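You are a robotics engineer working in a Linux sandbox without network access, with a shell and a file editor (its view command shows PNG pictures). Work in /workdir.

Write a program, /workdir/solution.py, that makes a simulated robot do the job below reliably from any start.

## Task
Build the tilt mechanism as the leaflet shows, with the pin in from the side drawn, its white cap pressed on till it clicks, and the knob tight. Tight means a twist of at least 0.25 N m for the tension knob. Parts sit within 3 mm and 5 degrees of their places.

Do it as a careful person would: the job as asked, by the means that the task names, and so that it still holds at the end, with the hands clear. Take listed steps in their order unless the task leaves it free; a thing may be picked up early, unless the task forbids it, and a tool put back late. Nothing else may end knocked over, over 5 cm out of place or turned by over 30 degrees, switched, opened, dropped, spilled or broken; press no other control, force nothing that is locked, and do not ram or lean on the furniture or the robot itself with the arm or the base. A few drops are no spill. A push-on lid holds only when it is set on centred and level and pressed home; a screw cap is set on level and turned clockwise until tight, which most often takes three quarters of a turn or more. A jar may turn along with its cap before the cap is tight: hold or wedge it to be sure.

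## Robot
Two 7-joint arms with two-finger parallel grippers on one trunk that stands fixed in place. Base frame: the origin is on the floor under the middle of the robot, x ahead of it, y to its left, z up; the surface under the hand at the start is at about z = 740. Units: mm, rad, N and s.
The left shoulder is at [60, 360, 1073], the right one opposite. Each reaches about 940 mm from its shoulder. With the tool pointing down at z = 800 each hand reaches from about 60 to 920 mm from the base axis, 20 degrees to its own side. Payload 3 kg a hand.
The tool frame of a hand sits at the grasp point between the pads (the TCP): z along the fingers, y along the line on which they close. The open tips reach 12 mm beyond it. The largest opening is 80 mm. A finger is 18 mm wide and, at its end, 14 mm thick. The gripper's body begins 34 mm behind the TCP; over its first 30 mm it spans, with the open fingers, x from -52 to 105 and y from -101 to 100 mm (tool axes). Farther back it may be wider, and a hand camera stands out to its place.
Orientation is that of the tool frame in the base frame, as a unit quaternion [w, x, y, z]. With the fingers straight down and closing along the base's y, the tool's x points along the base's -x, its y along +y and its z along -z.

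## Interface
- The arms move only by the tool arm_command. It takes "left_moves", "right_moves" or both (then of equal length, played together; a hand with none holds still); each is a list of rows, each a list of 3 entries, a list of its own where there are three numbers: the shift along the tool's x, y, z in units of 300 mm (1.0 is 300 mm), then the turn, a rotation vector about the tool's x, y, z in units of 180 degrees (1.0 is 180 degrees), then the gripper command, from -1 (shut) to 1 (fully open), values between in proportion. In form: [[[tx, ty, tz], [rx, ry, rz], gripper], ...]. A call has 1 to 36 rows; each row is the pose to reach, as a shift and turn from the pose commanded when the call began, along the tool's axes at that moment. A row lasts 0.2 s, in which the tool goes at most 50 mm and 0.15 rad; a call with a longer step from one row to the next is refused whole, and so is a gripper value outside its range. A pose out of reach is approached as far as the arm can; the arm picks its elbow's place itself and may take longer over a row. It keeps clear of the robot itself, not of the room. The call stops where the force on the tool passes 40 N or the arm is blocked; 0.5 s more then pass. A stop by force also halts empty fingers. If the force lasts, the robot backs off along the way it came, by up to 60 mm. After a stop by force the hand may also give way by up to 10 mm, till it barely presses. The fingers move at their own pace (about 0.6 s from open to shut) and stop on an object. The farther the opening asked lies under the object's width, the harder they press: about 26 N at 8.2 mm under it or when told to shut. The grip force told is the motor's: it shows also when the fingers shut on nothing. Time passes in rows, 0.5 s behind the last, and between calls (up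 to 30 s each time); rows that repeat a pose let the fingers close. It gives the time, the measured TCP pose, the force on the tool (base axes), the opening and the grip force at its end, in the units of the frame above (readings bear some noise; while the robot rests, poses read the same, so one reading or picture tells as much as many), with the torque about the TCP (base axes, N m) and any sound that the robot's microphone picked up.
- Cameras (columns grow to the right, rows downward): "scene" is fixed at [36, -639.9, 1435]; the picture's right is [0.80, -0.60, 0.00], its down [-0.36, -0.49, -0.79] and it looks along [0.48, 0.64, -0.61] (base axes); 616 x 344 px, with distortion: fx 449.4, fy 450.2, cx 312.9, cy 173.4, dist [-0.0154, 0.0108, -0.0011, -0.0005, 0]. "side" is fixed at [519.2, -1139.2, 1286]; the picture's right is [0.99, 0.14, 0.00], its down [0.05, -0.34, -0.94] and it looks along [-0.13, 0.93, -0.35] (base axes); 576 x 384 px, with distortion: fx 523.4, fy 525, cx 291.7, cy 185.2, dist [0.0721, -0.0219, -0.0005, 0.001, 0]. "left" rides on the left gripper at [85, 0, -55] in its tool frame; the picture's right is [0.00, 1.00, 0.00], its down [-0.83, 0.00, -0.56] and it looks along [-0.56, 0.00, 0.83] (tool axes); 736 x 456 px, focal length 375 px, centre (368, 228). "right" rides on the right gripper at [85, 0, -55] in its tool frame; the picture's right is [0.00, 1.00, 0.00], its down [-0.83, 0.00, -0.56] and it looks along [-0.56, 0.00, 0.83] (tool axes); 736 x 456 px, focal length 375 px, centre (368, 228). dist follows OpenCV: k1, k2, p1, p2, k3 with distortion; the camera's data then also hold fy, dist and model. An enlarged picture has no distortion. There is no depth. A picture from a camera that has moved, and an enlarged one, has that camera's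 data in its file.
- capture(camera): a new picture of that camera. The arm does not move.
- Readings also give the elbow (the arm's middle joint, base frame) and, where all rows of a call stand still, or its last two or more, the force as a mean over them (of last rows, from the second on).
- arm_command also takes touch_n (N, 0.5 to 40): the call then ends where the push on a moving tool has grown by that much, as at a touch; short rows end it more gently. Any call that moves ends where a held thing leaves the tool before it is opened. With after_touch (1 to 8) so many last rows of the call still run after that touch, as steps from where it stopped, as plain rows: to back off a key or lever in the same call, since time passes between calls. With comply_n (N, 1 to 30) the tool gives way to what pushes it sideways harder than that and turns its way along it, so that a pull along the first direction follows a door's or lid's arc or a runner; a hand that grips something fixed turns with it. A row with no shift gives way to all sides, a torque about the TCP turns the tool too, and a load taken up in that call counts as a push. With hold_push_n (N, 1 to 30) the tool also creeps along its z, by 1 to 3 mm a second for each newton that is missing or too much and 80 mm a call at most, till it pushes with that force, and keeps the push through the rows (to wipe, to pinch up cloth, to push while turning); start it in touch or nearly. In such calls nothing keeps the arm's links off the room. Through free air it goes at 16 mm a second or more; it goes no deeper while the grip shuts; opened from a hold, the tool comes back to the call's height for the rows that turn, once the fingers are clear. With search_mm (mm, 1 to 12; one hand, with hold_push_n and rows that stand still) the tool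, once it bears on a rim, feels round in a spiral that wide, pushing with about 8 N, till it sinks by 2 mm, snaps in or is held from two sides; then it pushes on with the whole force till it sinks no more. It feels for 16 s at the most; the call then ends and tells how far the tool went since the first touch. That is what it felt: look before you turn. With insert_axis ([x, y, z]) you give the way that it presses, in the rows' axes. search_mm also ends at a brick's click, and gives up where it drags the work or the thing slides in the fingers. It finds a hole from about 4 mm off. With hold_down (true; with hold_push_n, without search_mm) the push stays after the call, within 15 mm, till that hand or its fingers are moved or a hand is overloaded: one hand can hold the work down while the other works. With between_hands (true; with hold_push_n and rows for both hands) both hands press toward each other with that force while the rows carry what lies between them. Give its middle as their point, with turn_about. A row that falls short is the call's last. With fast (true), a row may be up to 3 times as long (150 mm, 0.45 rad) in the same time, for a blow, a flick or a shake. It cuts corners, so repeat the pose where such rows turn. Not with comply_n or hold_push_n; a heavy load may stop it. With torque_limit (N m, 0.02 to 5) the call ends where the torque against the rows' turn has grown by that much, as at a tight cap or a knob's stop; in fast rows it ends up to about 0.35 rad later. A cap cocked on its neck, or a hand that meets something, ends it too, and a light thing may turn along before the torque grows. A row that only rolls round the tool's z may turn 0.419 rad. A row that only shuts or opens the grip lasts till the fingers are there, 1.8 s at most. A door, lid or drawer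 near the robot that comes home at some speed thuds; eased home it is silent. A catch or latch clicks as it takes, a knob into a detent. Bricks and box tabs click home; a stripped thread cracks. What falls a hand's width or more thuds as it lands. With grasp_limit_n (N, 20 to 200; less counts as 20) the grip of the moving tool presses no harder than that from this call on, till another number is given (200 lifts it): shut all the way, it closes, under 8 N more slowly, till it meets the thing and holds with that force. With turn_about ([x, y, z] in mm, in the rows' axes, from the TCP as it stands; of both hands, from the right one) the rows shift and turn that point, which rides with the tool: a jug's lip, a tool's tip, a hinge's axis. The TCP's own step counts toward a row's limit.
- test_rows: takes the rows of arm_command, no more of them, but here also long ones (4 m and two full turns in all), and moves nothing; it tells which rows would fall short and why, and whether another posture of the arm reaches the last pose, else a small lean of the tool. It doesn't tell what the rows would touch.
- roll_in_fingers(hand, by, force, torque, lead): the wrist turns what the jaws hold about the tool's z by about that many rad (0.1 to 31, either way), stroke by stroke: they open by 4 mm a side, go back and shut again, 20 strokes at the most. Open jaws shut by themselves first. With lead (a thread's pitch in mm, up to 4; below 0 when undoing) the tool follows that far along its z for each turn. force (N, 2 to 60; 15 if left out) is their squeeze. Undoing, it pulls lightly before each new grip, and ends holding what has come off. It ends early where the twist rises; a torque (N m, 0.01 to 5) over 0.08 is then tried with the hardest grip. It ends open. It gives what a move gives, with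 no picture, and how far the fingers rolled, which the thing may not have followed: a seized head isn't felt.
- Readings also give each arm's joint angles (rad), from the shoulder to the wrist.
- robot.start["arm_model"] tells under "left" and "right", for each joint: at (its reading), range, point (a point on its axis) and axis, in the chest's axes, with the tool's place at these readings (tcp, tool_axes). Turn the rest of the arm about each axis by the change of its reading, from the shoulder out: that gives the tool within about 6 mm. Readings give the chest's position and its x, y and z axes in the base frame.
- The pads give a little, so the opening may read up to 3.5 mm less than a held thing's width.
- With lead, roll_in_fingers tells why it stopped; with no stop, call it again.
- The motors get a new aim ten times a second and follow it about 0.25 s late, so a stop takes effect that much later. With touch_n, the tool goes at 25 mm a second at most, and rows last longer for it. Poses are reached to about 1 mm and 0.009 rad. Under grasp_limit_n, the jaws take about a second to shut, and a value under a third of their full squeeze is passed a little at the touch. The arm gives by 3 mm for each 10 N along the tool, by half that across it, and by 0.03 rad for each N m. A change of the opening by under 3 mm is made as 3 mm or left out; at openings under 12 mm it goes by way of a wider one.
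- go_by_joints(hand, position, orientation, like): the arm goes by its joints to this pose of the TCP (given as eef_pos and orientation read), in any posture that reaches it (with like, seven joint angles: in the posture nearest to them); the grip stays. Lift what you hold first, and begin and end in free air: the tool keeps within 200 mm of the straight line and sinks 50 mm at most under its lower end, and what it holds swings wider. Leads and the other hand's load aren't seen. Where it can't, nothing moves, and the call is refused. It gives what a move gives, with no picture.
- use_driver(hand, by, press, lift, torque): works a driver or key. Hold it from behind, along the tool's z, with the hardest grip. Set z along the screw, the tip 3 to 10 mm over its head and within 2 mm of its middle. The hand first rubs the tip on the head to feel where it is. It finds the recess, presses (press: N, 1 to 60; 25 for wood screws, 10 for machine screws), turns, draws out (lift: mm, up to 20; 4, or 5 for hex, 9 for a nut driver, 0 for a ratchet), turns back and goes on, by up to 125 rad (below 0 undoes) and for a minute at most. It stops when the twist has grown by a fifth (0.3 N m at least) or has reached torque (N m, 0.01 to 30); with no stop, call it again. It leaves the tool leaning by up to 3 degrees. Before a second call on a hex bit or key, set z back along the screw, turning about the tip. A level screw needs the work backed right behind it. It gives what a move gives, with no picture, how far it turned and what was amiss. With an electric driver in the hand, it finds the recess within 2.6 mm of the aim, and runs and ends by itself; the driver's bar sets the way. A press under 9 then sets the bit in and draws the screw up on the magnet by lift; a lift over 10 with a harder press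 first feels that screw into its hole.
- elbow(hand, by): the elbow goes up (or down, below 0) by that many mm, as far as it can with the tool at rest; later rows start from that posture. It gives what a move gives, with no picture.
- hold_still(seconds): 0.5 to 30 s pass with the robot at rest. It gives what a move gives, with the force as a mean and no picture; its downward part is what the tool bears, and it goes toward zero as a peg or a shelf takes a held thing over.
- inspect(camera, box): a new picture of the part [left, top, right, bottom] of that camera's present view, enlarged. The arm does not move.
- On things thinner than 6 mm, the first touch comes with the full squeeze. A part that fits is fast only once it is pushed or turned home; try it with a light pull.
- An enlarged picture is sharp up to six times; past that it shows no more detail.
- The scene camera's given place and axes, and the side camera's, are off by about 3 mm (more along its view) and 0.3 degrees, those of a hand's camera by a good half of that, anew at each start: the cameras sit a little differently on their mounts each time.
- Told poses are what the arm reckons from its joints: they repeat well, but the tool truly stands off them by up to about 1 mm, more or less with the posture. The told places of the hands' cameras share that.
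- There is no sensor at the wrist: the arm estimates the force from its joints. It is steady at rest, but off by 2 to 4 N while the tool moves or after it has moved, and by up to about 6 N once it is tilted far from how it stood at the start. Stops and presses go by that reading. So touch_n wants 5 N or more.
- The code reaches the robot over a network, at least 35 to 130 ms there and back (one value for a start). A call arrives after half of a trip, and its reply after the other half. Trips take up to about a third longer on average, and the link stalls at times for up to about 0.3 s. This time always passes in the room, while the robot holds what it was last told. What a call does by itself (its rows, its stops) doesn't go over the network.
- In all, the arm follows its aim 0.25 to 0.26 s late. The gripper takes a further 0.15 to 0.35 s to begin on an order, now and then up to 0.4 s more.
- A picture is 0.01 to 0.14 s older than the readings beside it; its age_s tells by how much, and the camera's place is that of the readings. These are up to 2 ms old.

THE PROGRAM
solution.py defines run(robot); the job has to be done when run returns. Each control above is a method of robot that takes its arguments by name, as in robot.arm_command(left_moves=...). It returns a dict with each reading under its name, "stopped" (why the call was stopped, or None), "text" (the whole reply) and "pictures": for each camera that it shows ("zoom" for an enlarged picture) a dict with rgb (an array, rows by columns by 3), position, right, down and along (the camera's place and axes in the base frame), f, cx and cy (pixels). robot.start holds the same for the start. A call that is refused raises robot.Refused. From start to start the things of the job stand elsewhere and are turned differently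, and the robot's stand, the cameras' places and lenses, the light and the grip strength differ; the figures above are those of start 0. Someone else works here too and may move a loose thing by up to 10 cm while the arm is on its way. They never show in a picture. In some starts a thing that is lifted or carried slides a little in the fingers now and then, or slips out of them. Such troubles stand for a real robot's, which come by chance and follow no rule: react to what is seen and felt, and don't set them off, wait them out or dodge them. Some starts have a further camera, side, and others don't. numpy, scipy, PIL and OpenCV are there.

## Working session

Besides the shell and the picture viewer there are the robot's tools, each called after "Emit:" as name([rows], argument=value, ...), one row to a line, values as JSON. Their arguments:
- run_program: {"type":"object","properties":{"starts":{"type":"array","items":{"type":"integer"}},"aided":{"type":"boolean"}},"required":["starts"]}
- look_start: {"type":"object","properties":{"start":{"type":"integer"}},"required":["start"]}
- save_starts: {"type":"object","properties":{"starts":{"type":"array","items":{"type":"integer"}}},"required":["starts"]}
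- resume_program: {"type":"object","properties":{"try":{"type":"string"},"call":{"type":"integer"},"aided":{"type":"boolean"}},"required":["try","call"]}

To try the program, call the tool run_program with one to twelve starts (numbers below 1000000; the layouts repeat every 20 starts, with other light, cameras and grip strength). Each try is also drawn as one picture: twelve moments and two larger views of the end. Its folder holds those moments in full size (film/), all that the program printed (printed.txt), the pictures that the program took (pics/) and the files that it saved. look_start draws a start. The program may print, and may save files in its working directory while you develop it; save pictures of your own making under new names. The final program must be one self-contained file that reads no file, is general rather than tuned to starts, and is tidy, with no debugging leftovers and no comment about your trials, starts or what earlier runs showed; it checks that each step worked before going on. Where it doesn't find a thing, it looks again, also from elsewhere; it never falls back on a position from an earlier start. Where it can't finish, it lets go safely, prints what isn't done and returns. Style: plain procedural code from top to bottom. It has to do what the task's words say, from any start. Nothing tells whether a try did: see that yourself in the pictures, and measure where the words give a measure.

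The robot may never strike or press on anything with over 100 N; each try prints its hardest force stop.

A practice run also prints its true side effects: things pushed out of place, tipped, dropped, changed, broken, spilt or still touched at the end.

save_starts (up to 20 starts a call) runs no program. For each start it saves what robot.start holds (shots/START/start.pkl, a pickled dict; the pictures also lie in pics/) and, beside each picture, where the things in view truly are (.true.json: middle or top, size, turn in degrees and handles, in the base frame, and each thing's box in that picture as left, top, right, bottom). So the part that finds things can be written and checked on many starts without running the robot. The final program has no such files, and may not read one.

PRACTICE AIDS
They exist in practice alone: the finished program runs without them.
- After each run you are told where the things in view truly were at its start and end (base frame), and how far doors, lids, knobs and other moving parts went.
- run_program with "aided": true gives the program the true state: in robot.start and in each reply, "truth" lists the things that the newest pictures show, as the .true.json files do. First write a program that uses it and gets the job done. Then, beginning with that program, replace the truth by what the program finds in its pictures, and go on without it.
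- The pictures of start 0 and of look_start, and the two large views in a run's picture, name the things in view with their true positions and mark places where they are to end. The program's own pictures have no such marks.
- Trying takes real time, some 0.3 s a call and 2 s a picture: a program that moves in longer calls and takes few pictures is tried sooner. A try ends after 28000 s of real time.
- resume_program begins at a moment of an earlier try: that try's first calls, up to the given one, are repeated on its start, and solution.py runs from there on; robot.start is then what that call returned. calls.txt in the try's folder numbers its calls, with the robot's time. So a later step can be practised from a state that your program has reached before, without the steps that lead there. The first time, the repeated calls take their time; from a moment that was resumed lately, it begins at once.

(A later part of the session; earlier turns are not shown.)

```bash
cd /workdir && cat p4_find.py
```

```text
# ---------------------------------------------------------------- finding things on the table

CELL, CORNER, CELLS = 3.0, np.array([150.0, -650.0]), (334, 467)     # a grid over the table, x by y
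VIEWPOINTS = [(620, 190, 0.4), (450, 190, 0.4), (690, 230, 0.2), (540, 320, 0.4), (380, 290, 0.4), (680, 130, 0.4),
              (530, 130, 0.2)]                                       # x, y to the hand's own side, tilt
LABEL = {colour: number for number, colour in enumerate(COLOURS)}


def sure(name):
    """The share of edges that makes a match; more for the plain cap, once its cradle may be empty."""
    return 0.72 if name == "cap" and name in state.cradles else 0.55


def rays_through(view, pixels):
    return np.insert((pixels - view["centre"]) / view["f"], 2, 1, axis=-1) @ view["T"][:3, :3].T


def colour_map(view, grey):
    """The label of the nearest colour for each pixel, given the table's grey.
    It is -1 where the hand hides the table, or where that is seen at too flat an angle."""
    r, g, b = np.moveaxis(np.log((view["soft"] + 4) / (grey + 4)), 2, 0)
    tone = np.stack([r - g, b - g, (r + g + b) / 3], 2)
    labels = np.argmin([length((tone - colour) / (1, 1, 5)) for colour in COLOURS.values()], 0).astype(np.float32)
    rays = rays_through(view, np.indices(view["size"]).T)
    labels[silhouette(view, view["hand"], 10) | (rays[..., 2] > -0.33 * length(rays))] = -1
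    return labels


def footprint(view, colour, heights):
    """Over the grid: 1 where the view shows the colour at all of these heights, -1 where not, 0 where it can't tell."""
    lens, layers = np.r_[np.c_[np.eye(2) * view["f"], view["centre"]], [[0, 0, 1]]], []
    for z in heights:
        cell_to_pixel = lens @ view["back"][:3] @ [[0, CELL, CORNER[0]], [CELL, 0, CORNER[1]], [0, 0, TABLE + z], [0, 0, 1]]
        seen = cv2.warpPerspective(view["labels"], cell_to_pixel, CELLS[::-1], borderValue=-1,
                                   flags=cv2.INTER_NEAREST | cv2.WARP_INVERSE_MAP)
        layers.append(np.where(seen == LABEL[colour], 1, np.where(seen < 0, 0, -1)))
    return np.min(layers, 0).astype(np.float32)


def note_leaflet(view):
    """Place the leaflet: it leans back from the near edge of the cells that most views show white."""
    state.white += footprint(view, "white", [0])
    cells = cv2.blur(np.float32(state.white > 0), (15, 15)) > 0.4
    columns = np.flatnonzero(cells.any(0))[::4]
    foot = np.c_[CORNER + CELL * np.c_[cells.argmax(0)[columns], columns], np.full(len(columns), TABLE)]
    state.leaflet = (foot[:, None] + np.arange(0, 270, 12)[:, None] * (0.7, 0, 1)).reshape(-1, 3)


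def blank_leaflet(view):
    """Take the leaflet with its drawings out of a view's labels."""
    points = state.leaflet[apply(view["back"], state.leaflet)[:, 2] > 60]
    if len(points):
        cv2.fillConvexPoly(view["labels"], cv2.convexHull(project(view, points).astype(np.int32)), -1)


def sightings(view, name):
    """Rough poses, each after its score, at which the view shows the colour and the outline of a thing."""
    sign = LOOKS[name]
    cells = cv2.GaussianBlur(footprint(view, sign.colour, sign.heights), (0, 0), 0.7)
    half = int(length(sign.outline).max() / CELL) + 5
    marked = np.argwhere(cells > 0.5)
    if len(marked) < 10:
        return []
    low, high = np.maximum(marked.min(0) - half, 0), marked.max(0) + half
    yaws, scores, found = np.linspace(0, PI, sign.yaws, endpoint=False), [], []
    for yaw in yaws:
        corners = (sign.outline @ flat(0, 0, 0, yaw)[:2, :2].T / CELL + half)[:, ::-1]
        body = cv2.fillPoly(np.zeros((2 * half + 1,) * 2, np.float32), [np.round(corners * 16).astype(np.int32)], 1, shift=4)
        core, rim = cv2.erode(body, None), cv2.dilate(body, None, iterations=2) - body
        scores.append(cv2.filter2D(cells[low[0]:high[0], low[1]:high[1]], -1, core / core.sum() - rim / rim.sum(),
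                                   borderType=cv2.BORDER_CONSTANT))
    best = np.max(scores, 0)
    while len(found) < 3 and best.max() > sign.least:
        i, j = np.unravel_index(best.argmax(), best.shape)
        T = flat(*(CORNER + CELL * (low + (i, j))), 0, yaws[np.argmax([score[i, j] for score in scores])])
        found.append((best[i, j], at_height(T, ground(T[None, :3, 3], but=name)[0]) @ inv(sign.middle)))
        cv2.circle(best, (int(j), int(i)), half, 0, -1)
    return found


def ground(points, but=None):
    """The heights under points of the table, or of the mat, the plate or a cradle's board, but for one of these."""
    slabs = [("mat", MAT_SHAPE, at_height(T, TABLE)) for T in state.places["mat"]]
    slabs += [("plate", SHAPES["plate"], T) for T in state.places["plate"]]
    slabs += [(name, CRADLES[name], T) for name, T in state.cradles.items()]
    heights = np.full(len(points), TABLE)
    for name, (body, *_), T in slabs:
        over = inside([body], apply(inv(T), points) * (1, 1, 0) + (0, 0, body["heights"][1] - 1)) & (name != but)
        heights[over] = np.maximum(heights[over], T[2, 3] + body["heights"][1])
    return heights


def depth(points):
    """How far the deepest of the points lies under the ground."""
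    return (ground(points) - points[:, 2]).max()


def resting(name, T):
    """The pose of a part, moved down or up till the part stands on the ground."""
    return shifted(T, (0, 0, depth(cloud(SHAPES[name], T))))


def settled(name, T):
    """A measured pose, made level where it nearly is; a pin or cap gets its z as near to up as it can be."""
    if name in CRADLES:
        T = level(T) @ pose(turn=(0, np.arctan2(-T[2, 0], length(T[:2, 0])), 0))
    return level(T) if T[2, 2] > np.cos(0.04) else T


def middle_of(name, T):
    return apply(T, MIDDLES[name])[:2]


def known_at(at, within):
    """The known places of parts that have their middle near a point."""
    return [T for name in SHAPES for T in state.places[name] if length(middle_of(name, T) - at) < within]


def covered(name, at):
    """Whether a point lies within the outline of a known part or cradle of another kind."""
    known = [(kind, T) for kind in SHAPES if kind not in CRADLES for T in state.places[kind]] + list(state.cradles.items())
    return any(cv2.pointPolygonTest(LOOKS[kind].outline.astype(np.float32),
                                    tuple(apply(inv(level(T) @ LOOKS[kind].middle), (*at, 0))[:2]), False) > 0
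               for kind, T in known if kind != name)


def plate():
    return state.places["plate"][0]


def scenery():
    """The name and pose of each part that is known to be on the table or on the plate."""
    built = [(name, T @ seat) for T in state.places["plate"] for name, seat in state.built]
    return [(name, T) for name in SHAPES for T in state.places[name]] + built


def things(but=None):
    """The shape and pose of each known part and cradle, but for the part at one place and the cradle that it lies in."""
    cradles = [(CRADLES[name], T) for name, T in state.cradles.items() if but is None or apart(T, but) > 8]
    return cradles + [(SHAPES[name], T) for name, T in scenery() if T is not but]


def holder(name):
    """The hand that holds such a part, or None."""
    return next((hand for hand, held in state.held.items() if held.name == name), None)


def loose(name):
    """How many parts of a kind should be lying about."""
    return 1 + (name == "stop") - bool(holder(name)) - [kind for kind, _ in state.built].count(name)


def missing():
    return [name for name in SHAPES if len(state.places[name]) < loose(name)]


def shape_of(hand, name):
    """The shape of a part; a rubber stop goes oval in the grip."""
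    if name != "stop" or holder(name) != hand:
        return SHAPES[name]
    turn = pose(turn=six(state.held[hand].pose)[3:])
    oval = inv(turn) @ np.diag([1.005, (opening(hand) + 1) / PARTS[name].width, 1, 1]) @ turn
    return [dict(body, at=oval, back=inv(oval)) for body in SHAPES[name]]


def see(hand, name, guess, shift=1.5, tilt=0.004, spin=0.02, starts=(np.eye(4),), reach=4.0):
    """The pose of a part in a close view, and how well it matches. Each start is a pose from the guess."""
    shape, slack = shape_of(hand, name), [shift, shift, min(shift, 1.5), tilt, tilt, spin]
    if tilt > 0.04 or guess[2, 2] < np.cos(0.04):
        slack = [shift] * 3 + [max(tilt, 0.05)] * 3
    if name in CRADLES:
        slack[3] = 0
    elif name in ("stop", "cup", "cover"):
        slack[5] = 0
    elif name in ("spring", "knob") and len(starts) > 1:
        slack[5] = yaw_of(LOOKS[name].alike[1]) / 2
    points = np.concatenate([cloud(shape, guess @ start)[::3] for start in starts])
    view = look(hand, np.concatenate([points + side * (reach + 2) for side in np.r_[np.eye(3), -np.eye(3)]]))
    view["hand"] = view["hand"][:1 if holder(name) == hand else 2]
    others = [(SHAPES[kind], T) for kind, T in scenery() if kind != name] + in_hand(OTHER[hand])
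    others = [(thing, T) for thing, T in others if length((T - guess)[:3, 3]) < 150]
    matches = [fit([view], shape, guess @ start, slack, others, reach) for start in starts]
    return max(matches, key=lambda match: match[1] ** 3 * match[2])[:2]


def in_sight(view, point):
    """The pixel (row, column) at which a view shows a point, or None."""
    pixel = np.round(project(view, point)).astype(int)
    return tuple(pixel[::-1]) if ((pixel >= 0) & (pixel < view["size"])).all() else None


def is_match(view, name, T, share):
    """Whether a fit shows the part, and not merely an empty cradle or the edges of something else."""
    pixel = in_sight(view, apply(T, HUBS[name]))
    return share > sure(name) and (name not in CRADLES or pixel and view["labels"][pixel] not in (-1, LABEL["wood"]))


def patches(view, name):
    """Points on the table behind those patches of a part's colour that nothing known accounts for, the largest first."""
    if name in CRADLES:
        pale = view["soft"].min(2)
        mask = (pale > 1.12 * cv2.medianBlur(pale.astype(np.uint8), 41)) & (view["labels"] != LABEL["green"])
        known = [(SHAPES[kind][kind == "plate":], T) for kind, T in scenery()]
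    else:
        mask = view["labels"] == LABEL[LOOKS[name].colour]
        known = [(SHAPES[kind], T) for kind, T in scenery() if LOOKS[kind].colour == LOOKS[name].colour]
    mask = np.uint8(mask & (view["labels"] >= 0) & ~silhouette(view, known, 4))
    mask = cv2.morphologyEx(cv2.morphologyEx(mask, cv2.MORPH_OPEN, None), cv2.MORPH_CLOSE, None, iterations=2)
    _, _, stats, pixels = cv2.connectedComponentsWithStats(mask)
    rays = rays_through(view, pixels)
    depths = (TABLE - view["T"][2, 3]) / rays[:, 2]
    areas = stats[:, cv2.CC_STAT_AREA] * (depths / view["f"]) ** 2 / np.sort(np.ptp(BOUNDS[name], axis=1))[1:].prod()
    points = view["T"][:3, 3] + depths[:, None] * rays
    off = points[:, :2] - state.places["mat"][0][:2, 3]
    likely = (depths > 0) & (areas > 0.12) & (areas < 3) & (off[:, 0] > -250) & (length(off) < 550)
    return points[likely][np.argsort(-areas[likely])][:3]


def tumbles(name, point, ray):
    """Poses in which a part may have come to lie, on the ground or on other things, along a ray that rises from a point."""
    near = [(shape, inv(T)) for shape, T in things() if length(T[:3, 3] - point) < 150]
    for pitch in PITCHES[name]:
        for yaw in np.arange(24) * PI / 12:
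            spin = flat(0, 0, 0, 4.6 * yaw * (name in ("spring", "knob")))
            T = flat(*point, yaw) @ pose(turn=(0, pitch, 0)) @ spin @ pose(-MIDDLES[name])
            outline = cloud(SHAPES[name], T)[::4]
            for up in np.arange(TABLE - outline[:, 2].min(), 130, 3):
                points = outline + up * ray
                if depth(points) < 1 and not any(inside(shape, apply(back, points)).mean() > 0.05 for shape, back in near):
                    break
            yield shifted(T, up * ray)


def covering(view, name, point, ray):
    """Poses along a ray that rises from a point, turned any way, whose silhouettes best cover the part's colour."""
    weights = np.where(view["labels"] == LABEL[LOOKS[name].colour], 1.0, -1.0 * (view["labels"] >= 0))[::3, ::3]
    bodies = [cloud([body], pose(-MIDDLES[name])) for body in SHAPES[name]]
    random = np.random.default_rng(0)

    def scored(T):
        mask = np.zeros(weights.shape, np.uint8)
        for points in bodies:
            cv2.fillConvexPoly(mask, cv2.convexHull(np.int32(project(view, apply(T, points)) * 16 / 3)), 1, shift=4)
        return weights[mask > 0].sum(), T
    best = [scored(pose(point + random.uniform(15, 110) * ray, turn)) for turn in Rotation.random(3000, 0).as_rotvec()]
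    for count, tries, spread in ((500, 8, 10), (150, 25, 6), (50, 60, 3), (24, 80, 1.5)):
        best = sorted(best, key=lambda entry: -entry[0])[:count]
        for k in list(range(count)) * tries:
            step = random.normal(size=7) * spread
            other = scored(shifted(best[k][1], step[:3] + 2 * step[3] * ray) @ pose(turn=step[4:] / 60))
            best[k] = max(best[k], other, key=lambda entry: entry[0])
    return [T @ pose(-MIDDLES[name]) for _, T in best]


def is_borne(name, T):
    """Whether a part at a pose lies on the ground or on something known."""
    points = cloud(SHAPES[name], T)[::3]
    return -10 < depth(points) < 15 or any(inside(shape, apply(inv(at), points - (0, 0, by))).any()
                                           for shape, at in things() for by in range(0, 12, 3))


def notice_fallen(hand, view, name):
    """Look for a missing part in any pose."""
    for point in patches(view, name):
        ray = (view["T"][:3, 3] - point) / (view["T"][2, 3] - point[2])
        rough = covering(view, name, point, ray) if name == "housing" else tumbles(name, point, ray)
        starts = [shifted(T, -point) for T in rough]
        T, share = see(hand, name, pose(point), 15, 0.2, starts=starts, reach=8)
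        if name == "pin" and 0.35 < share < 0.8:
            slides = [pose((x, 0, 0)) @ turn for x in range(-27, 28, 9) for turn in LOOKS[name].alike]
            T, share = see(hand, name, T, 15, 0.2, starts=slides, reach=8)
        if share > sure(name) - 0.15 and is_borne(name, T):
            sunk = depth(cloud(SHAPES[name], T))
            T, share = see(hand, name, shifted(T, sunk * ray * (sunk > -5)), 2, 0.1, starts=LOOKS[name].alike)
            T, doubt = settled(name, T), 0.2 if name == "housing" else 0.05
            if is_match(view, name, T, share - doubt) and not known_at(middle_of(name, T), 8):
                return state.places[name].append(T)


def notice(hand, early=False):
    """Enter in state.places what a whole view shows of loose parts where they were not known to be.
    Early views also place the leaflet; later ones also serve to look for parts that have fallen."""
    view = look(hand)
    view["labels"] = colour_map(view, state.grey.setdefault(hand, np.median(view["soft"].reshape(-1, 3), 0)))
    if early:
        note_leaflet(view)
    blank_leaflet(view)
    for score, T in sightings(view, "mat"):
        if score > state.mat_score:
            state.mat_score, state.places["mat"] = score, [T]
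    seen = [(score, name, guess) for name in SHAPES if loose(name) for score, guess in sightings(view, name)]
    confirmed = [T for _, name, guess in seen for T in known_at(middle_of(name, guess), 12)]
    for _, name, guess in sorted(seen, key=lambda s: -s[0] - length(LOOKS[s[1]].outline).max() / 20):
        if known_at(middle_of(name, guess), 12) or covered(name, middle_of(name, guess)):
            continue
        T, share = see(hand, name, guess, 3, spin=0.08, starts=LOOKS[name].alike + UPSIDE_DOWN.get(name, []), reach=6)
        if not is_match(view, name, T, share) or known_at(middle_of(name, T), 12):
            continue
        known, T = state.places[name], settled(name, T)
        stale = [k for k, old in enumerate(known) if not any(old is place for place in confirmed)]
        if len(known) < loose(name):
            known.append(T)
        elif stale:
            known[min(stale, key=lambda k: length(known[k][:2, 3] - T[:2, 3]))] = T
        else:
            continue
        confirmed.append(T)
        if name in CRADLES and (name not in state.cradles or apart(T, state.cradles[name]) > 25):
            state.cradles[name] = at_height(T, TABLE - LOOKS[name].middle[2, 3])
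    if not early and state.places["mat"]:
        for name in missing():
            notice_fallen(hand, view, name)


def survey(at_least=0):
    """Look over the table from one viewpoint after another till every loose part is found."""
    for number, (x, y, tilt) in enumerate(VIEWPOINTS):
        if not missing() and state.places["mat"] and number >= at_least:
            return
        move({hand: at_height(tool(hand), max(tool(hand)[2, 3], 1060)) for hand in SIDE})
        move({hand: down((x, SIDE[hand] * y, 1060), 0, tilt) for hand in SIDE})
        for hand in SIDE:
            if state.cameras[hand].share < 0.65 and hand not in state.held:
                calibrate(hand)
            notice(hand, number < at_least)


def locate(name):
    """The known places of a kind of part, looked for afresh if there are none."""
    if not state.places[name]:
        survey()
    if not state.places[name] or not state.places["mat"]:
        raise Setback(f"the {name} is nowhere to be seen")
    return state.places[name]


def check_plate(hand):
    """Measure where the plate is; where it has gone from its place, forget that and tell so."""
    T, share = see(hand, "plate", plate(), spin=0.012)
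    if share < sure("plate"):
        T, share = see(hand, "plate", plate(), 5, spin=0.06, reach=12)
    if share < sure("plate"):
        state.places["plate"] = []
        raise Setback("the plate is not where it was")
    state.places["plate"] = [level(T)]


def check_grip(hand):
    """Measure how the held part sits in the fingers. Tells whether it could be made out."""
    held = state.held[hand]
    guess = tool(hand) @ held.pose
    T, share = see(hand, held.name, guess, tilt=0.03)
    if share < sure(held.name) + 0.1 or apart(T, guess) > 4:
        slides = [inv(held.pose) @ pose((x, 0, z), (0, pitch, 0)) @ held.pose
                  for x in (0, -6, 6) for z in (0, 7, 14) for pitch in (0, -0.15, 0.15, -0.3, 0.3)]
        T, share = see(hand, held.name, see(hand, held.name, guess, 4, 0.1, starts=slides, reach=7)[0], tilt=0.03)
    seen = share > sure(held.name) - 0.05
    if seen:
        held.pose = inv(tool(hand)) @ T
    return seen
```

```bash
cd /workdir && sed -n 1,330p p5_job.py
```

```text
# ---------------------------------------------------------------- planning

OVER_ALL = TABLE + MAT + BOLT_TOP + 27      # at this height an empty hand is clear of every part
JAW_ROOM = 14                               # the jaws open this much wider than a part
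DETOUR = 9                                  # the cost of setting a part down on its way
YAWS = np.array([0, 1, -1, 2, -2, 3, -3, 4, -4, 5, -5, 6]) * PI / 6


def obstacles(but=None):
    """Points on the leaflet and on the things."""
    return np.concatenate([state.leaflet] + [cloud(shape, T) for shape, T in things(but)])


def clearance(T, boxes, points):
    """The distance, up to 20 mm, from boxes in the frame T to the nearest of the points; below 0 for one within."""
    p = apply(inv(T), points)
    p = p[((p > boxes[:, ::2].min(0) - 20) & (p < boxes[:, 1::2].max(0) + 20)).all(1), None]
    beyond = np.maximum(boxes[:, ::2] - p, p - boxes[:, 1::2])
    return (length(np.maximum(beyond, 0)) + np.minimum(beyond.max(2), 0)).min(initial=20)


def corners(T, boxes):
    """The corners of boxes in the frame T."""
    return apply(T, boxes[:, list(product((0, 1), (2, 3), (4, 5)))].reshape(-1, 3))


def grasp_boxes(name):
    return hand_boxes(PARTS[name].width, PARTS[name].width + JAW_ROOM)


def off_ground(name, T):
    """The tool pose, raised as far as it takes to keep the hand that grasps such a part off the ground."""
    return shifted(T, (0, 0, max(0, depth(corners(T, grasp_boxes(name))) + 1.2)))


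def rest_pose(hand):
    return down((540, state.places["mat"][0][1, 3] + SIDE[hand] * 380, 1050))


def easiest(hand, name, poses, points):
    """The cost and the number of the tool pose that the arm reaches best, with the most room round it
    and the fewest failed tries."""
    costs = []
    for T in poses:
        raised = off_ground(name, T)
        gap, (stretch, underside) = clearance(raised, grasp_boxes(name), points), wrist(hand, T)
        usable = stretch < 705 and underside > TABLE + 50 and length((T - rest_pose(OTHER[hand]))[:2, 3]) > 230
        tries = sum(apart(T, old) < 20 for old in state.tried)
        costs.append(4 * max(0, 1 - gap / 16) ** 2 + 6 * (gap < 2) + 0.15 * wrist_turn(hand, T)[1] ** 2 + 2 * tries
                     + (apart(raised, T) / 5) ** 4 + (stretch / 700) ** 8 + apart(tool(hand), T) / 1000
                     if usable else np.inf)
    for k in np.argsort(costs):
        if costs[k] < np.inf and all(posture(hand, shifted(poses[k], (0, 0, up))) is not None for up in (0, 110)):
            return costs[k], k
    return np.inf, 0


def cheapest(plans):
    return min(plans, key=lambda plan: plan.cost, default=SimpleNamespace(cost=np.inf))


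def plan_grasp(name, places, target, grips, hands):
    """The best way to take a part from one of the places to the target (None: anywhere)."""
    folds, plans = PARTS[name].folds, []
    for place in places:
        points = obstacles(but=place)
        for hand in hands:
            for rank, grip in enumerate(grips):
                cost, k = easiest(hand, name, [place @ fold @ grip for fold in folds], points)
                if target is None:
                    cost += DETOUR
                elif cost < np.inf:
                    cost += easiest(hand, name, [target @ fold @ grip for fold in folds], points)[0]
                plans.append(SimpleNamespace(cost=cost + 0.4 * rank, hand=hand, place=place, grip=folds[k] @ grip,
                                             ready=target is not None, last_tilt=None))
    return cheapest(plans)


def plan_righting(name, place):
    """The best way to take a part that lies tipped over so that tilting the hand turns it toward upright."""
    axis, points, plans = place[:3, 0 if name in CRADLES else 2], obstacles(but=place), []
    period = PI if name in ("stop", "spring", *CRADLES) else 2 * PI
    for yaw in YAWS if abs(axis[2]) > 0.88 else np.arctan2(axis[1], axis[0]) + np.array([0, PI]):
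        pitch = np.arctan2(axis[:2] @ (np.cos(yaw), np.sin(yaw)), axis[2]) - PI / 2 * (name in CRADLES)
        for tilt in (-0.55, -0.4, -0.2, 0, 0.3, 0.6, 0.9):
            aimed = down(apply(place, HUBS[name]), yaw, tilt)
            grasp, wanted = off_ground(name, aimed), tilt - pitch + period * np.arange(-1, 3)
            left_over = np.abs(wanted - np.clip(wanted, -0.55, 1.2))
            last = np.clip(wanted[left_over.argmin()], -0.55, 1.2)
            extra = DETOUR + 3 * left_over.min() + 3 * max(0, last - 1) + 0.3 * abs(last) + (apart(grasp, aimed) / 10) ** 4
            plans += [SimpleNamespace(cost=easiest(hand, name, [grasp], points)[0] + extra, hand=hand, place=place,
                                      grip=inv(place) @ grasp, ready=False, last_tilt=last) for hand in SIDE]
    return cheapest(plans)


def plan_pick(name, target, grips, hands):
    """The best way to take a part to the target, or else to take it at all."""
    places, large = locate(name), name in ("plate", "housing")
    upright = [T for T in places if T[2, 2] > (0.8 if large or name in CRADLES else 0.97)]
    plan = plan_grasp(name, upright, target, grips, hands)
    if plan.cost > DETOUR:
        tipped = [T for T in places if not large or name == "housing" and T[2, 2] < 0.97]
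        plan = cheapest([plan, plan_grasp(name, upright, None, PARTS[name].grips, SIDE)]
                        + [plan_righting(name, T) for T in tipped])
    if plan.cost == np.inf:
        state.places[name] = []
        raise Setback(f"neither hand can take the {name}")
    return plan


def free_places(name, lean):
    """Poses on the bare table beside the mat where a part that leans so has room, the nearest to the mat first."""
    mat, near = state.places["mat"][0], cKDTree(obstacles()[:, :2])
    spots = [(x, y) for x in range(-170, 71, 30) for y in range(-420, 421, 30)]
    for spot in sorted(spots, key=lambda spot: length(np.add(spot, (60, 0)))):
        for yaw in YAWS:
            T = resting(name, flat(*(mat[:2, 3] + spot), 0, yaw) @ lean @ pose(-MIDDLES[name]))
            outline = cloud(SHAPES[name], T)[::3]
            off_mat = (np.abs(apply(inv(mat), outline)[:, :2]) > (138, 118)).any(1).all()
            if off_mat and near.query(outline[:, :2])[0].min() > 25:
                yield T


def work_place():
    """Where the plate is to stand: on the mat, bolt end away, with room round it and in both arms' reach."""
    mat, near = state.places["mat"][0], cKDTree(obstacles(but=next(iter(state.places["plate"]), None))[:, :2])
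    outline = trace(SHAPES["plate"][0]["section"], 0, 6)[:, :2]
    sides = np.array([(x, y) for x in (-30, 0, 30) for y in (-90, -60, 60, 90)])

    def cost(at):
        gaps = np.array([near.query(at + points)[0].min() for points in (outline, sides)])
        far = [length(at + (BOLT_X, 0) - shoulder[:2]) - 740 for shoulder in SHOULDER.values()]
        return length(at - mat[:2, 3]) + 3 * max(0, *far) + np.maximum(0, 25 - gaps) ** 2 @ (1, 0.3)
    spots = [mat[:2, 3] + (x, y) for x in range(-66, 31, 6) for y in range(-60, 61, 6)]
    return flat(*min(spots, key=cost), TABLE + MAT)


# ---------------------------------------------------------------- carrying

def rise(hand, z):
    if tool(hand)[2, 3] < z - 3:
        go(hand, at_height(tool(hand), z), 6)


def raise_elbow(hand):
    """Bring an elbow that has drifted sideways back upright, high above the work."""
    if abs(state.reading[hand + "_joint angles"][2]) > 0.6:
        rise(hand, 950)
        q = posture(hand, tool(hand))
        if q is not None:
            with suppress(Setback):
                call("go_by_joints", hand=hand, position=state.reading[hand + "_eef_pos"],
                     orientation=state.reading[hand + "_orientation"], like=q.tolist())
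            check_hold(hand)


def clear_height(hand, T, points):
    """The least height at which the hand passes a pose: over everything if it is empty, else low over what is there."""
    bodies, z = [(np.eye(4), hand_boxes(0, 80))], OVER_ALL
    if hand in state.held:
        held = state.held[hand]
        bodies.append((held.pose, BOUNDS[held.name].reshape(1, 6)))
        z = T[2, 3] + TABLE + 22 - min(corners(T @ at, boxes)[:, 2].min() for at, boxes in bodies)
    while z < 1060 and min(clearance(at_height(T, z) @ at, boxes, points) for at, boxes in bodies) < 12:
        z += 6
    return z + state.headroom


def travel(hand, goal):
    """Go across to the goal, or to the least clear height above it, rising where something is in the way."""
    raise_elbow(hand)
    points, poses = obstacles(), [tool(hand)] + way(hand, tool(hand), goal, 22 if hand in state.held else 36)
    z = np.array([clear_height(hand, T, points) for T in poses])
    end = at_height(goal, max(z[-1], goal[2, 3]))
    z[0], z[-1] = max(z[0], tool(hand)[2, 3]), end[2, 3]
    z = np.max([z, np.r_[z[1:], 0], np.r_[0, z[:-1]]], 0)
    z = np.minimum(np.maximum.accumulate(z), np.maximum.accumulate(z[::-1])[::-1])
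    z = [np.max(z - 24 * np.abs(np.arange(len(z)) - k)) for k in range(len(z))]
    rise(hand, z[0])
    stopped = follow({hand: [at_height(T, height) for T, height in zip(poses[1:], z[1:])]})
    if stopped:
        state.headroom = min(state.headroom + 30, 60)
        raise Setback(f"the {hand} hand was stopped on its way: {stopped}")
    raise_elbow(hand)
    if apart(tool(hand), end) > 6:
        go(hand, end, 6, 20)


def rest(hand):
    if apart(tool(hand), rest_pose(hand)) > 10:
        travel(hand, rest_pose(hand))


def approach(hand, goal):
    """Travel to the goal with the other hand out of the way."""
    rest(OTHER[hand])
    travel(hand, goal)


def forget(name, place):
    state.places[name] = [old for old in state.places[name] if old is not place]


def hover_over(name, target, grips, hands):
    """Bring a hand over a part, and see that it is there. Tells the plan for taking it."""
    for looks_taken in range(7):
        plan = plan_pick(name, target, grips, hands)
        hand, grasp = plan.hand, plan.place @ plan.grip
        if looks_taken and apart(tool(hand), at_height(grasp, tool(hand)[2, 3])) < 30:
            return plan
        state.jaws[hand] = 80.0
        state.tried.append(grasp)
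        approach(hand, grasp)
        state.tried.pop()
        if in_sight(camera_view(hand), apply(plan.place, MIDDLES[name]) - (0, 0, 15)):
            T, share = see(hand, name, plan.place, 2.5, spin=0.04, starts=LOOKS[name].alike, reach=5)
            forget(name, plan.place)
            state.places[name] += [settled(name, T)] * (share > sure(name))
        notice(hand)
    raise Setback(f"the {name} does not stay in its place")


def pick_up(name, target, grips, hands):
    """Take a part, if possible in a grip in which it can reach the target. Tells the hand."""
    plan, part = hover_over(name, target, grips, hands), PARTS[name]
    hand = plan.hand
    state.tried.append(plan.place @ plan.grip)
    set_jaws(hand, part.width + JAW_ROOM)
    grasp = off_ground(name, plan.place @ plan.grip)
    creep(hand, shifted(grasp, 28 * ((0, 0, 1) - grasp[2, 1] * grasp[:3, 1])))
    T, share = see(hand, name, plan.place)
    if share < sure(name) - 0.05 or apart(T, plan.place) > 10:
        forget(name, plan.place)
        raise Setback(f"the {name} is not under the hand")
    T = settled(name, T)
    moved = shifted(plan.place @ plan.grip, apply(T, HUBS[name]) - apply(plan.place, HUBS[name]))
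    grasp = off_ground(name, moved if abs(T[2, 2]) < 0.97 else T @ plan.grip)
    if name in CRADLES:
        set_jaws(hand, part.width + 4)      # the fingers pass over the lugs of a cradle, not beside them
    move({hand: grasp}, 10, touch_n=8)
    if apart(tool(hand), grasp) > 5.5:
        raise Setback(f"the fingers met something beside the {name}")
    set_jaws(hand, part.width + 4)
    set_jaws(hand, 0, 20)
    if not -5 < opening(hand) - part.width < 9:
        set_jaws(hand, part.width + JAW_ROOM)
        raise Setback(f"the fingers missed the {name}")
    if part.force > 20:
        set_jaws(hand, 0, part.force)
    state.tried.pop()
    taken = inv(tool(hand)) @ T
    lean = np.eye(4) if plan.last_tilt is None else pose(turn=six(down((0, 0, 0), 0, plan.last_tilt) @ taken)[3:])
    state.held[hand] = SimpleNamespace(name=name, pose=taken, taken=taken, source=T, ready=plan.ready, lean=lean)
    forget(name, plan.place)
    if apart(T, target) > 90:
        rise(hand, tool(hand)[2, 3] + 20)
    return hand


def let_go(hand):
    """Open the jaws and go straight up. Tells where the part was left."""
    held = state.held.pop(hand)
    T = tool(hand) @ held.pose
    set_jaws(hand, opening(hand) + JAW_ROOM - 2)
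    go(hand, shifted(tool(hand), (0, 0, 55)), 6, 20)
    return T


def set_down(hand, place):
    """Carry the held part to a place, lower it till it or the hand is down, and let it go."""
    held = state.held[hand]
    approach(hand, off_ground(held.name, place @ inv(held.pose)))
    seen = check_grip(hand)
    goal = off_ground(held.name, shifted(place, (0, 0, -1.5)) @ inv(held.pose))
    if seen:
        creep(hand, at_height(goal, max(tool(hand)[2, 3], goal[2, 3] + 10)), 6)
    move({hand: goal}, 2.5, touch_n=8)
    if seen and tool(hand)[2, 3] > goal[2, 3] + 7:
        go(hand, shifted(tool(hand), (0, 0, 60)), 6, 20)
        notice(hand)
        raise Setback(f"something is in the way of the {held.name}")
    state.places[held.name].append(resting(held.name, level(let_go(hand))))


def put_aside(hand, will_do=lambda place: True):
    """Set the held part down on a free place that will do, or else where it came from."""
    held, points = state.held[hand], obstacles()
    places = (T for most in (2, 5) for T in free_places(held.name, held.lean)
              if easiest(hand, held.name, [off_ground(held.name, T @ inv(held.pose))], points)[0] < most
              and will_do(resting(held.name, level(T))))
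    set_down(hand, next(places, held.source))


def fetch(name, target, grips=None, hands=SIDE):
    """Get a part in hand for the target, if need be by way of a place from which it can be taken so."""
    grips = grips or PARTS[name].grips
    for _ in range(5):
        hand = holder(name) or pick_up(name, target, grips, hands)
        if state.held[hand].ready:
            return hand
        put_aside(hand, lambda place: plan_grasp(name, [place], target, grips, hands).cost < DETOUR)
    raise Setback(f"the {name} can't be taken so that it reaches its place")


# ---------------------------------------------------------------- the steps of the leaflet

NUDGES = [(0, 0), (0, 0), (1, 0), (-1, 0), (0, 1), (0, -1)]      # mm off the aim, try after try


def place_plate():
    """Stand the plate so that the left hand reaches the pin's side and the right hand the cap's."""
    if not holder("plate") and apart(locate("plate")[0], work_place()) < 12:
        return
    place = work_place()
    hand = fetch("plate", place)
    set_down(hand, place)
    check_plate(hand)
    if apart(plate(), place) > 20:
        raise Setback("the plate does not stand where it should")


def short_of(name, seat, by):
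    """The pose of a part that has this far to go to its seat."""
    return plate() @ seat @ pose((-by, 0, 0) if name in CRADLES else (0, 0, by))


def still_to_go(name, seat, T):
    """How far a part at pose T has to go to its seat, and how far it is off the line that leads there."""
```

```bash
cd /workdir && sed -n 330,645p p5_job.py
```

```text
    """How far a part at pose T has to go to its seat, and how far it is off the line that leads there."""
    x, y, z = (inv(plate() @ seat) @ T)[:3, 3]
    return (-x, np.hypot(y, z)) if name in CRADLES else (z, np.hypot(x, y))


def held_short(hand, seat):
    """How far the held part has to go to its seat."""
    return still_to_go(state.held[hand].name, seat, tool(hand) @ state.held[hand].pose)[0]


def tool_short_of(hand, seat, by):
    return short_of(state.held[hand].name, seat, by) @ inv(state.held[hand].pose)


def has_shifted(held):
    """Whether a part sits in the fingers far otherwise than it was taken, a turn about its own upright aside."""
    taken = held.taken @ flat(0, 0, 0, yaw_of(inv(held.taken) @ held.pose))
    return (np.abs(six(held.pose @ inv(taken))) > (7, 7, 7, 0.2, 0.2, 0.2)).any()


def line_up(hand, seat):
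    """Bring the held part in line with its seat, a little before it meets anything. Tells the seat as it is aimed at."""
    held = state.held[hand]
    folds, back = PARTS[held.name].folds, PARTS[held.name].entry + 12
    to_go, aside = still_to_go(held.name, seat, tool(hand) @ held.pose)
    if aside < 6 and -3 < to_go < back - 3:
        go(hand, shifted(tool(hand), (short_of(held.name, seat, back) - short_of(held.name, seat, to_go))[:3, 3]), 6, 10)
    cost, k = easiest(hand, held.name, [tool_short_of(hand, seat @ fold, 0) for fold in folds], obstacles())
    seat, held.ready = seat @ folds[k], cost < np.inf
    if not held.ready:
        raise Setback(f"the {hand} hand can't bring the {held.name} to its place")
    if apart(tool(hand), tool_short_of(hand, seat, back)) > 25:
        approach(hand, tool_short_of(hand, seat, back))
    for _ in range(3):
        check_plate(hand)
        held.ready = check_grip(hand) and not has_shifted(held)
        if not held.ready:
            raise Setback(f"the {held.name} has shifted in the fingers")
        if apart(tool(hand), tool_short_of(hand, seat, back)) < 10:
            break
        creep(hand, at_height(tool_short_of(hand, seat, back), tool(hand)[2, 3]), 6)
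        creep(hand, tool_short_of(hand, seat, back))
    return seat


def lower_onto(hand, seat):
    """Lower the held part over its peg or the bolt, down to its seat."""
    name = state.held[hand].name
    part = PARTS[name]
    for nudge in NUDGES:
        aim = pose((*nudge, 0)) @ line_up(hand, seat)
        creep(hand, tool_short_of(hand, aim, part.entry + 3), 0.8)
        for push in (8, 16):
            move({hand: tool_short_of(hand, aim, part.drop - 1.5)}, 10, touch_n=push)
            if held_short(hand, aim) < part.drop + 2:
                return
            if held_short(hand, aim) > part.entry - 4:
                break
    raise Setback(f"the {name} does not go on")


def check_seated(hand, name, seat, last):
    """Look whether a part that left the fingers at pose last is in its seat; if it isn't, it counts as loose again."""
    seat = seat @ flat(0, 0, 0, yaw_of(inv(plate() @ seat) @ last) * (len(PARTS[name].folds) > 1))
    state.built.append((name, seat))
    check_plate(hand)
    T, share = see(hand, name, plate() @ seat, tilt=0.03)
    if share < sure(name):
        on_the_way = [inv(plate() @ seat) @ short_of(name, seat, by) for by in np.arange(0, PARTS[name].entry + 6, 6)]
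        T, share = max((T, share), see(hand, name, plate() @ seat, 3, 0.1, starts=on_the_way, reach=6), key=lambda m: m[1])
    off = six(inv(plate() @ seat) @ T)
    if share < sure(name) - 0.1 or length(off[:3]) > 3 or length(off[3:5]) > 0.08:
        state.built.pop()
        state.places[name] += [settled(name, T)] * (share > sure(name))
        raise Setback(f"the {name} is not in its seat")


def is_built(name, seat):
    """Whether a part is in its seat already; one that slipped out of the fingers there may have gone into it."""
    locate("plate")
    hand, last = state.slipped.pop(name, (None, None))
    if hand and still_to_go(name, seat, last)[1] < 15:
        check_seated(hand, name, seat, last)
    return any(kind == name and length((T - seat)[:2, 3]) < 10 for kind, T in state.built)


def stack(name, seat):
    """Fetch a part that goes on from above, and seat it."""
    if not is_built(name, seat):
        hand = fetch(name, short_of(name, seat, PARTS[name].drop))
        lower_onto(hand, seat)
        check_seated(hand, name, seat, let_go(hand))


def slide_in(hand, seat, stages, enough):
    """Push the held pin or cap toward its seat in stages, looking after each whether the plate gave way instead,
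    till it has no more than enough to go; then open the jaws. Tells where it was left."""
    held = state.held[hand]
    for sideways, up in NUDGES:
        aim = line_up(hand, seat) @ pose((0, sideways, up))
        outside = tool(hand)
        creep(hand, tool_short_of(hand, aim, PARTS[held.name].entry + 3.5), 0.8)
        try:
            for stage in stages:
                move({hand: tool_short_of(hand, aim, stage)}, 10, touch_n=9)
                check_plate(hand)
                if held_short(hand, aim) > stage + 3:
                    break
            if held_short(hand, aim) < enough:
                return let_go(hand)
        finally:
            if hand in state.held:
                go(hand, outside, 6, 10)
    raise Setback(f"the {held.name} does not slide to its place")


def fingertips_at(name, gap):
    """The tool pose with the shut fingertips this far behind the seated pin's head or the cap.
    The hands lean apart, so that both wrists have room."""
    lean = down((0, 0, 0), 0, -0.55 if name == "pin" else -0.33)
    return short_of(name, SEATS[name], gap - BOUNDS[name][0, 0]) @ lean @ pose((8.6, 0, -9.5))


def bring_fingertips(hand, name):
    """Set the shut fingertips against the pin's head or the cap."""
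    set_jaws(hand, 0, 20)
    if apart(tool(hand), fingertips_at(name, 0)) > 25:
        travel(hand, fingertips_at(name, 14))
        check_plate(hand)
        creep(hand, fingertips_at(name, 14))
        check_plate(hand)
    move({hand: fingertips_at(name, 0.3)}, 10, touch_n=8)


def insert_pin():
    """Push the pin from the left through cheeks and housing."""
    seat = SEATS["pin"]
    if not is_built("pin", seat):
        hand = fetch("pin", plate() @ seat, hands=["left"])
        last = slide_in(hand, seat, (PARTS["pin"].entry - 13, 30, 6, -0.5), 9)
        if still_to_go("pin", seat, last)[0] > 1.5:
            bring_fingertips(hand, "pin")
            go(hand, shifted(fingertips_at("pin", 5), (0, 0, 50)), 6, 20)
        check_seated(hand, "pin", seat, last)


def fit_cap():
    """Slide the cap on the pin's tip, and press head and cap together between the fingertips till it clicks."""
    seat = SEATS["cap"]
    if not is_built("cap", seat):
        line_up(fetch("cap", plate() @ seat, hands=["right"]), seat)
        bring_fingertips("left", "pin")
        state.clicked = False
        slide_in("right", seat, (0,), PARTS["cap"].entry - 6)
        state.built.append(("cap", seat))
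    bring_fingertips("left", "pin")
    bring_fingertips("right", "cap")
    inward = {hand: -SIDE[hand] * plate()[:3, 1] for hand in SIDE}
    for _ in range(14):
        squeeze = np.mean([-inward[hand] @ state.reading[hand + "_force"] for hand in SIDE])
        if state.clicked or abs(squeeze) > 33:
            break
        call("arm_command", **{hand + "_moves": [row(hand, pose(0.8 * inward[hand] @ tool(hand)[:3, :3]))] * 2
                               for hand in SIDE})
    move({hand: shifted(tool(hand), -15 * inward[hand]) for hand in SIDE}, 10)
    state.jaws.update(left=40, right=40)
    move({hand: shifted(tool(hand), (0, 0, 50)) for hand in SIDE}, 20)
    check_plate("right")
    T, share = see("right", "cap", plate() @ seat, tilt=0.03)
    if not state.clicked or share > sure("cap") and still_to_go("cap", seat, T)[0] > 2.5:
        state.clicked, state.slipped["cap"] = False, ("right", plate() @ state.built.pop()[1])
        raise Setback("the cap has not clicked home")


def straddle_knob(hand):
    """Put the open fingers on two opposite flats of the knob, in the middle of the wrist's range.
    Tells how far the knob has to go down its thread."""
    set_jaws(hand, 68)
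    if length((tool(hand) - plate() @ SEATS["knob"])[:2, 3]) > 12:
        approach(hand, plate() @ SEATS["knob"] @ down((0, 0, 60)))
    check_plate(hand)
    last = plate() @ state.built[-1][1]
    knob, share = see(hand, "knob", last, 2, 0.02, starts=LOOKS["knob"].alike, reach=5)
    if share < sure("knob") - 0.1:
        state.built.pop()
        state.slipped["knob"] = hand, last
        raise Setback("the knob is not seen on the bolt")
    state.built[-1] = "knob", inv(plate()) @ knob
    grasps = [level(knob) @ fold @ PARTS["knob"].grips[0] for fold in PARTS["knob"].folds]
    grasp = min(grasps, key=lambda T: abs(wrist_turn(hand, T)[1] - 0.5))
    creep(hand, grasp, 1.2)
    return (knob - plate())[2, 3] - KNOB_HOME_Z


def roll(hand, by):
    stopped = call("roll_in_fingers", hand=hand, by=by, force=20, torque=0.35, lead=THREAD_PITCH)["stopped"]
    state.jaws[hand] = min(80, opening(hand))
    state.built[-1] = "knob", inv(plate()) @ level(tool(hand) @ inv(PARTS["knob"].grips[0]))
    return stopped


def twists(hand, count):
    return np.array([call("hold_still", seconds=0.5)[hand + "_torque"][2] for _ in range(count)])


def tighten(hand):
    """Turn the straddled knob in small steps, bearing down to keep the plate still. Tells whether it got tight.
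    The reading swings between the twist at which the knob gives and lower ones, so the second highest counts."""
    unloaded, tight = twists(hand, 3).mean(), False
    set_jaws(hand, PARTS["knob"].width + 4)
    set_jaws(hand, 0, 20)
    set_jaws(hand, 0)
    for _ in range(7):
        rows = [row(hand, flat(0, 0, 0, angle)) for angle in (0, 0, 0.05, 0.1, 0.15, 0.15)]
        call("arm_command", hold_push_n=22, **{hand + "_moves": rows})
        tight = np.sort(twists(hand, 10))[-2] - unloaded > SURELY_TIGHT
        if tight:
            break
    set_jaws(hand, 68)
    rise(hand, OVER_ALL + 56)
    return tight


def fit_knob():
    """Set the knob on the bolt, run it down, and turn it, bearing down to keep the plate still, till it is tight."""
    if not is_built("knob", SEATS["knob"]):
        hand = state.turning_hand = fetch("knob", plate() @ SEATS["knob"], PARTS["knob"].grips[:1])
        lower_onto(hand, SEATS["knob"])
        state.built.append(("knob", inv(plate()) @ tool(hand) @ state.held.pop(hand).pose))
        roll(hand, 2 * PI)
    hand = state.turning_hand
    for _ in range(8):
        to_turn = straddle_knob(hand) / THREAD_PITCH * 2 * PI
        if roll(hand, float(np.clip(to_turn + 3, 3, 16))) and to_turn < 14:
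            break
    for _ in range(3):
        if straddle_knob(hand) > 2:
            raise Setback("the knob has not run down the bolt")
        if tighten(hand):
            return
    raise Setback("the knob does not get tight")


# ---------------------------------------------------------------- the job

def clear_hands():
    """After a setback, lift both hands off the work, and open those that are empty."""
    for hand in SIDE:
        try:
            if hand not in state.held and opening(hand) > 3:
                set_jaws(hand, max(opening(hand) + 4, state.jaws[hand]))
            rise(hand, clear_height(hand, tool(hand), obstacles()))
            if hand not in state.held:
                set_jaws(hand, 80)
        except Setback as why:
            print(why)


def attempt(what, step, *arguments):
    """Do a step, again after each setback or fault. Tells whether it worked."""
    state.headroom = 0
    for _ in range(8):
        try:
            step(*arguments)
            return True
        except Exception as why:
            print(f"{what}: {why}")
            clear_hands()
    return False


def leave():
    """Put down what is still held, and take the hands away."""
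    for hand in list(state.held):
        put_aside(hand)
    for hand in SIDE:
        if state.places["mat"]:
            rest(hand)


def begin(robot):
    vars(state).update(
        robot=robot, reading=robot.start, jaws={hand: 80.0 for hand in SIDE}, clicked=False, turning_hand="right",
        cameras={hand: SimpleNamespace(share=-1) for hand in SIDE}, grey={}, white=np.zeros(CELLS), mat_score=0,
        places={name: [] for name in LOOKS}, cradles={}, leaflet=np.zeros((0, 3)), held={}, slipped={}, built=[],
        tried=[])
    state.aim = {hand: tool(hand) for hand in SIDE}
    for hand in SIDE:
        calibrate(hand)


STEPS = [("finding the parts", survey, 3),
         ("placing the plate", place_plate),
         ("the first rubber stop", stack, "stop", SEATS["stops"][0]),
         ("the second rubber stop", stack, "stop", SEATS["stops"][1]),
         ("the housing", stack, "housing", SEATS["housing"]),
         ("the pin", insert_pin),
         ("the cap", fit_cap),
         ("the cup", stack, "cup", SEATS["cup"]),
         ("the spring", stack, "spring", SEATS["spring"]),
         ("the cover", stack, "cover", SEATS["cover"]),
         ("the knob", fit_knob)]


def run(robot):
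    begin(robot)
    steps = list(STEPS)
    while steps and attempt(*steps[0]):
        steps.pop(0)
    attempt("leaving", leave)
    print("Not done: " + ", ".join(step[0] for step in steps) if steps else "The tilt mechanism is built.")
```

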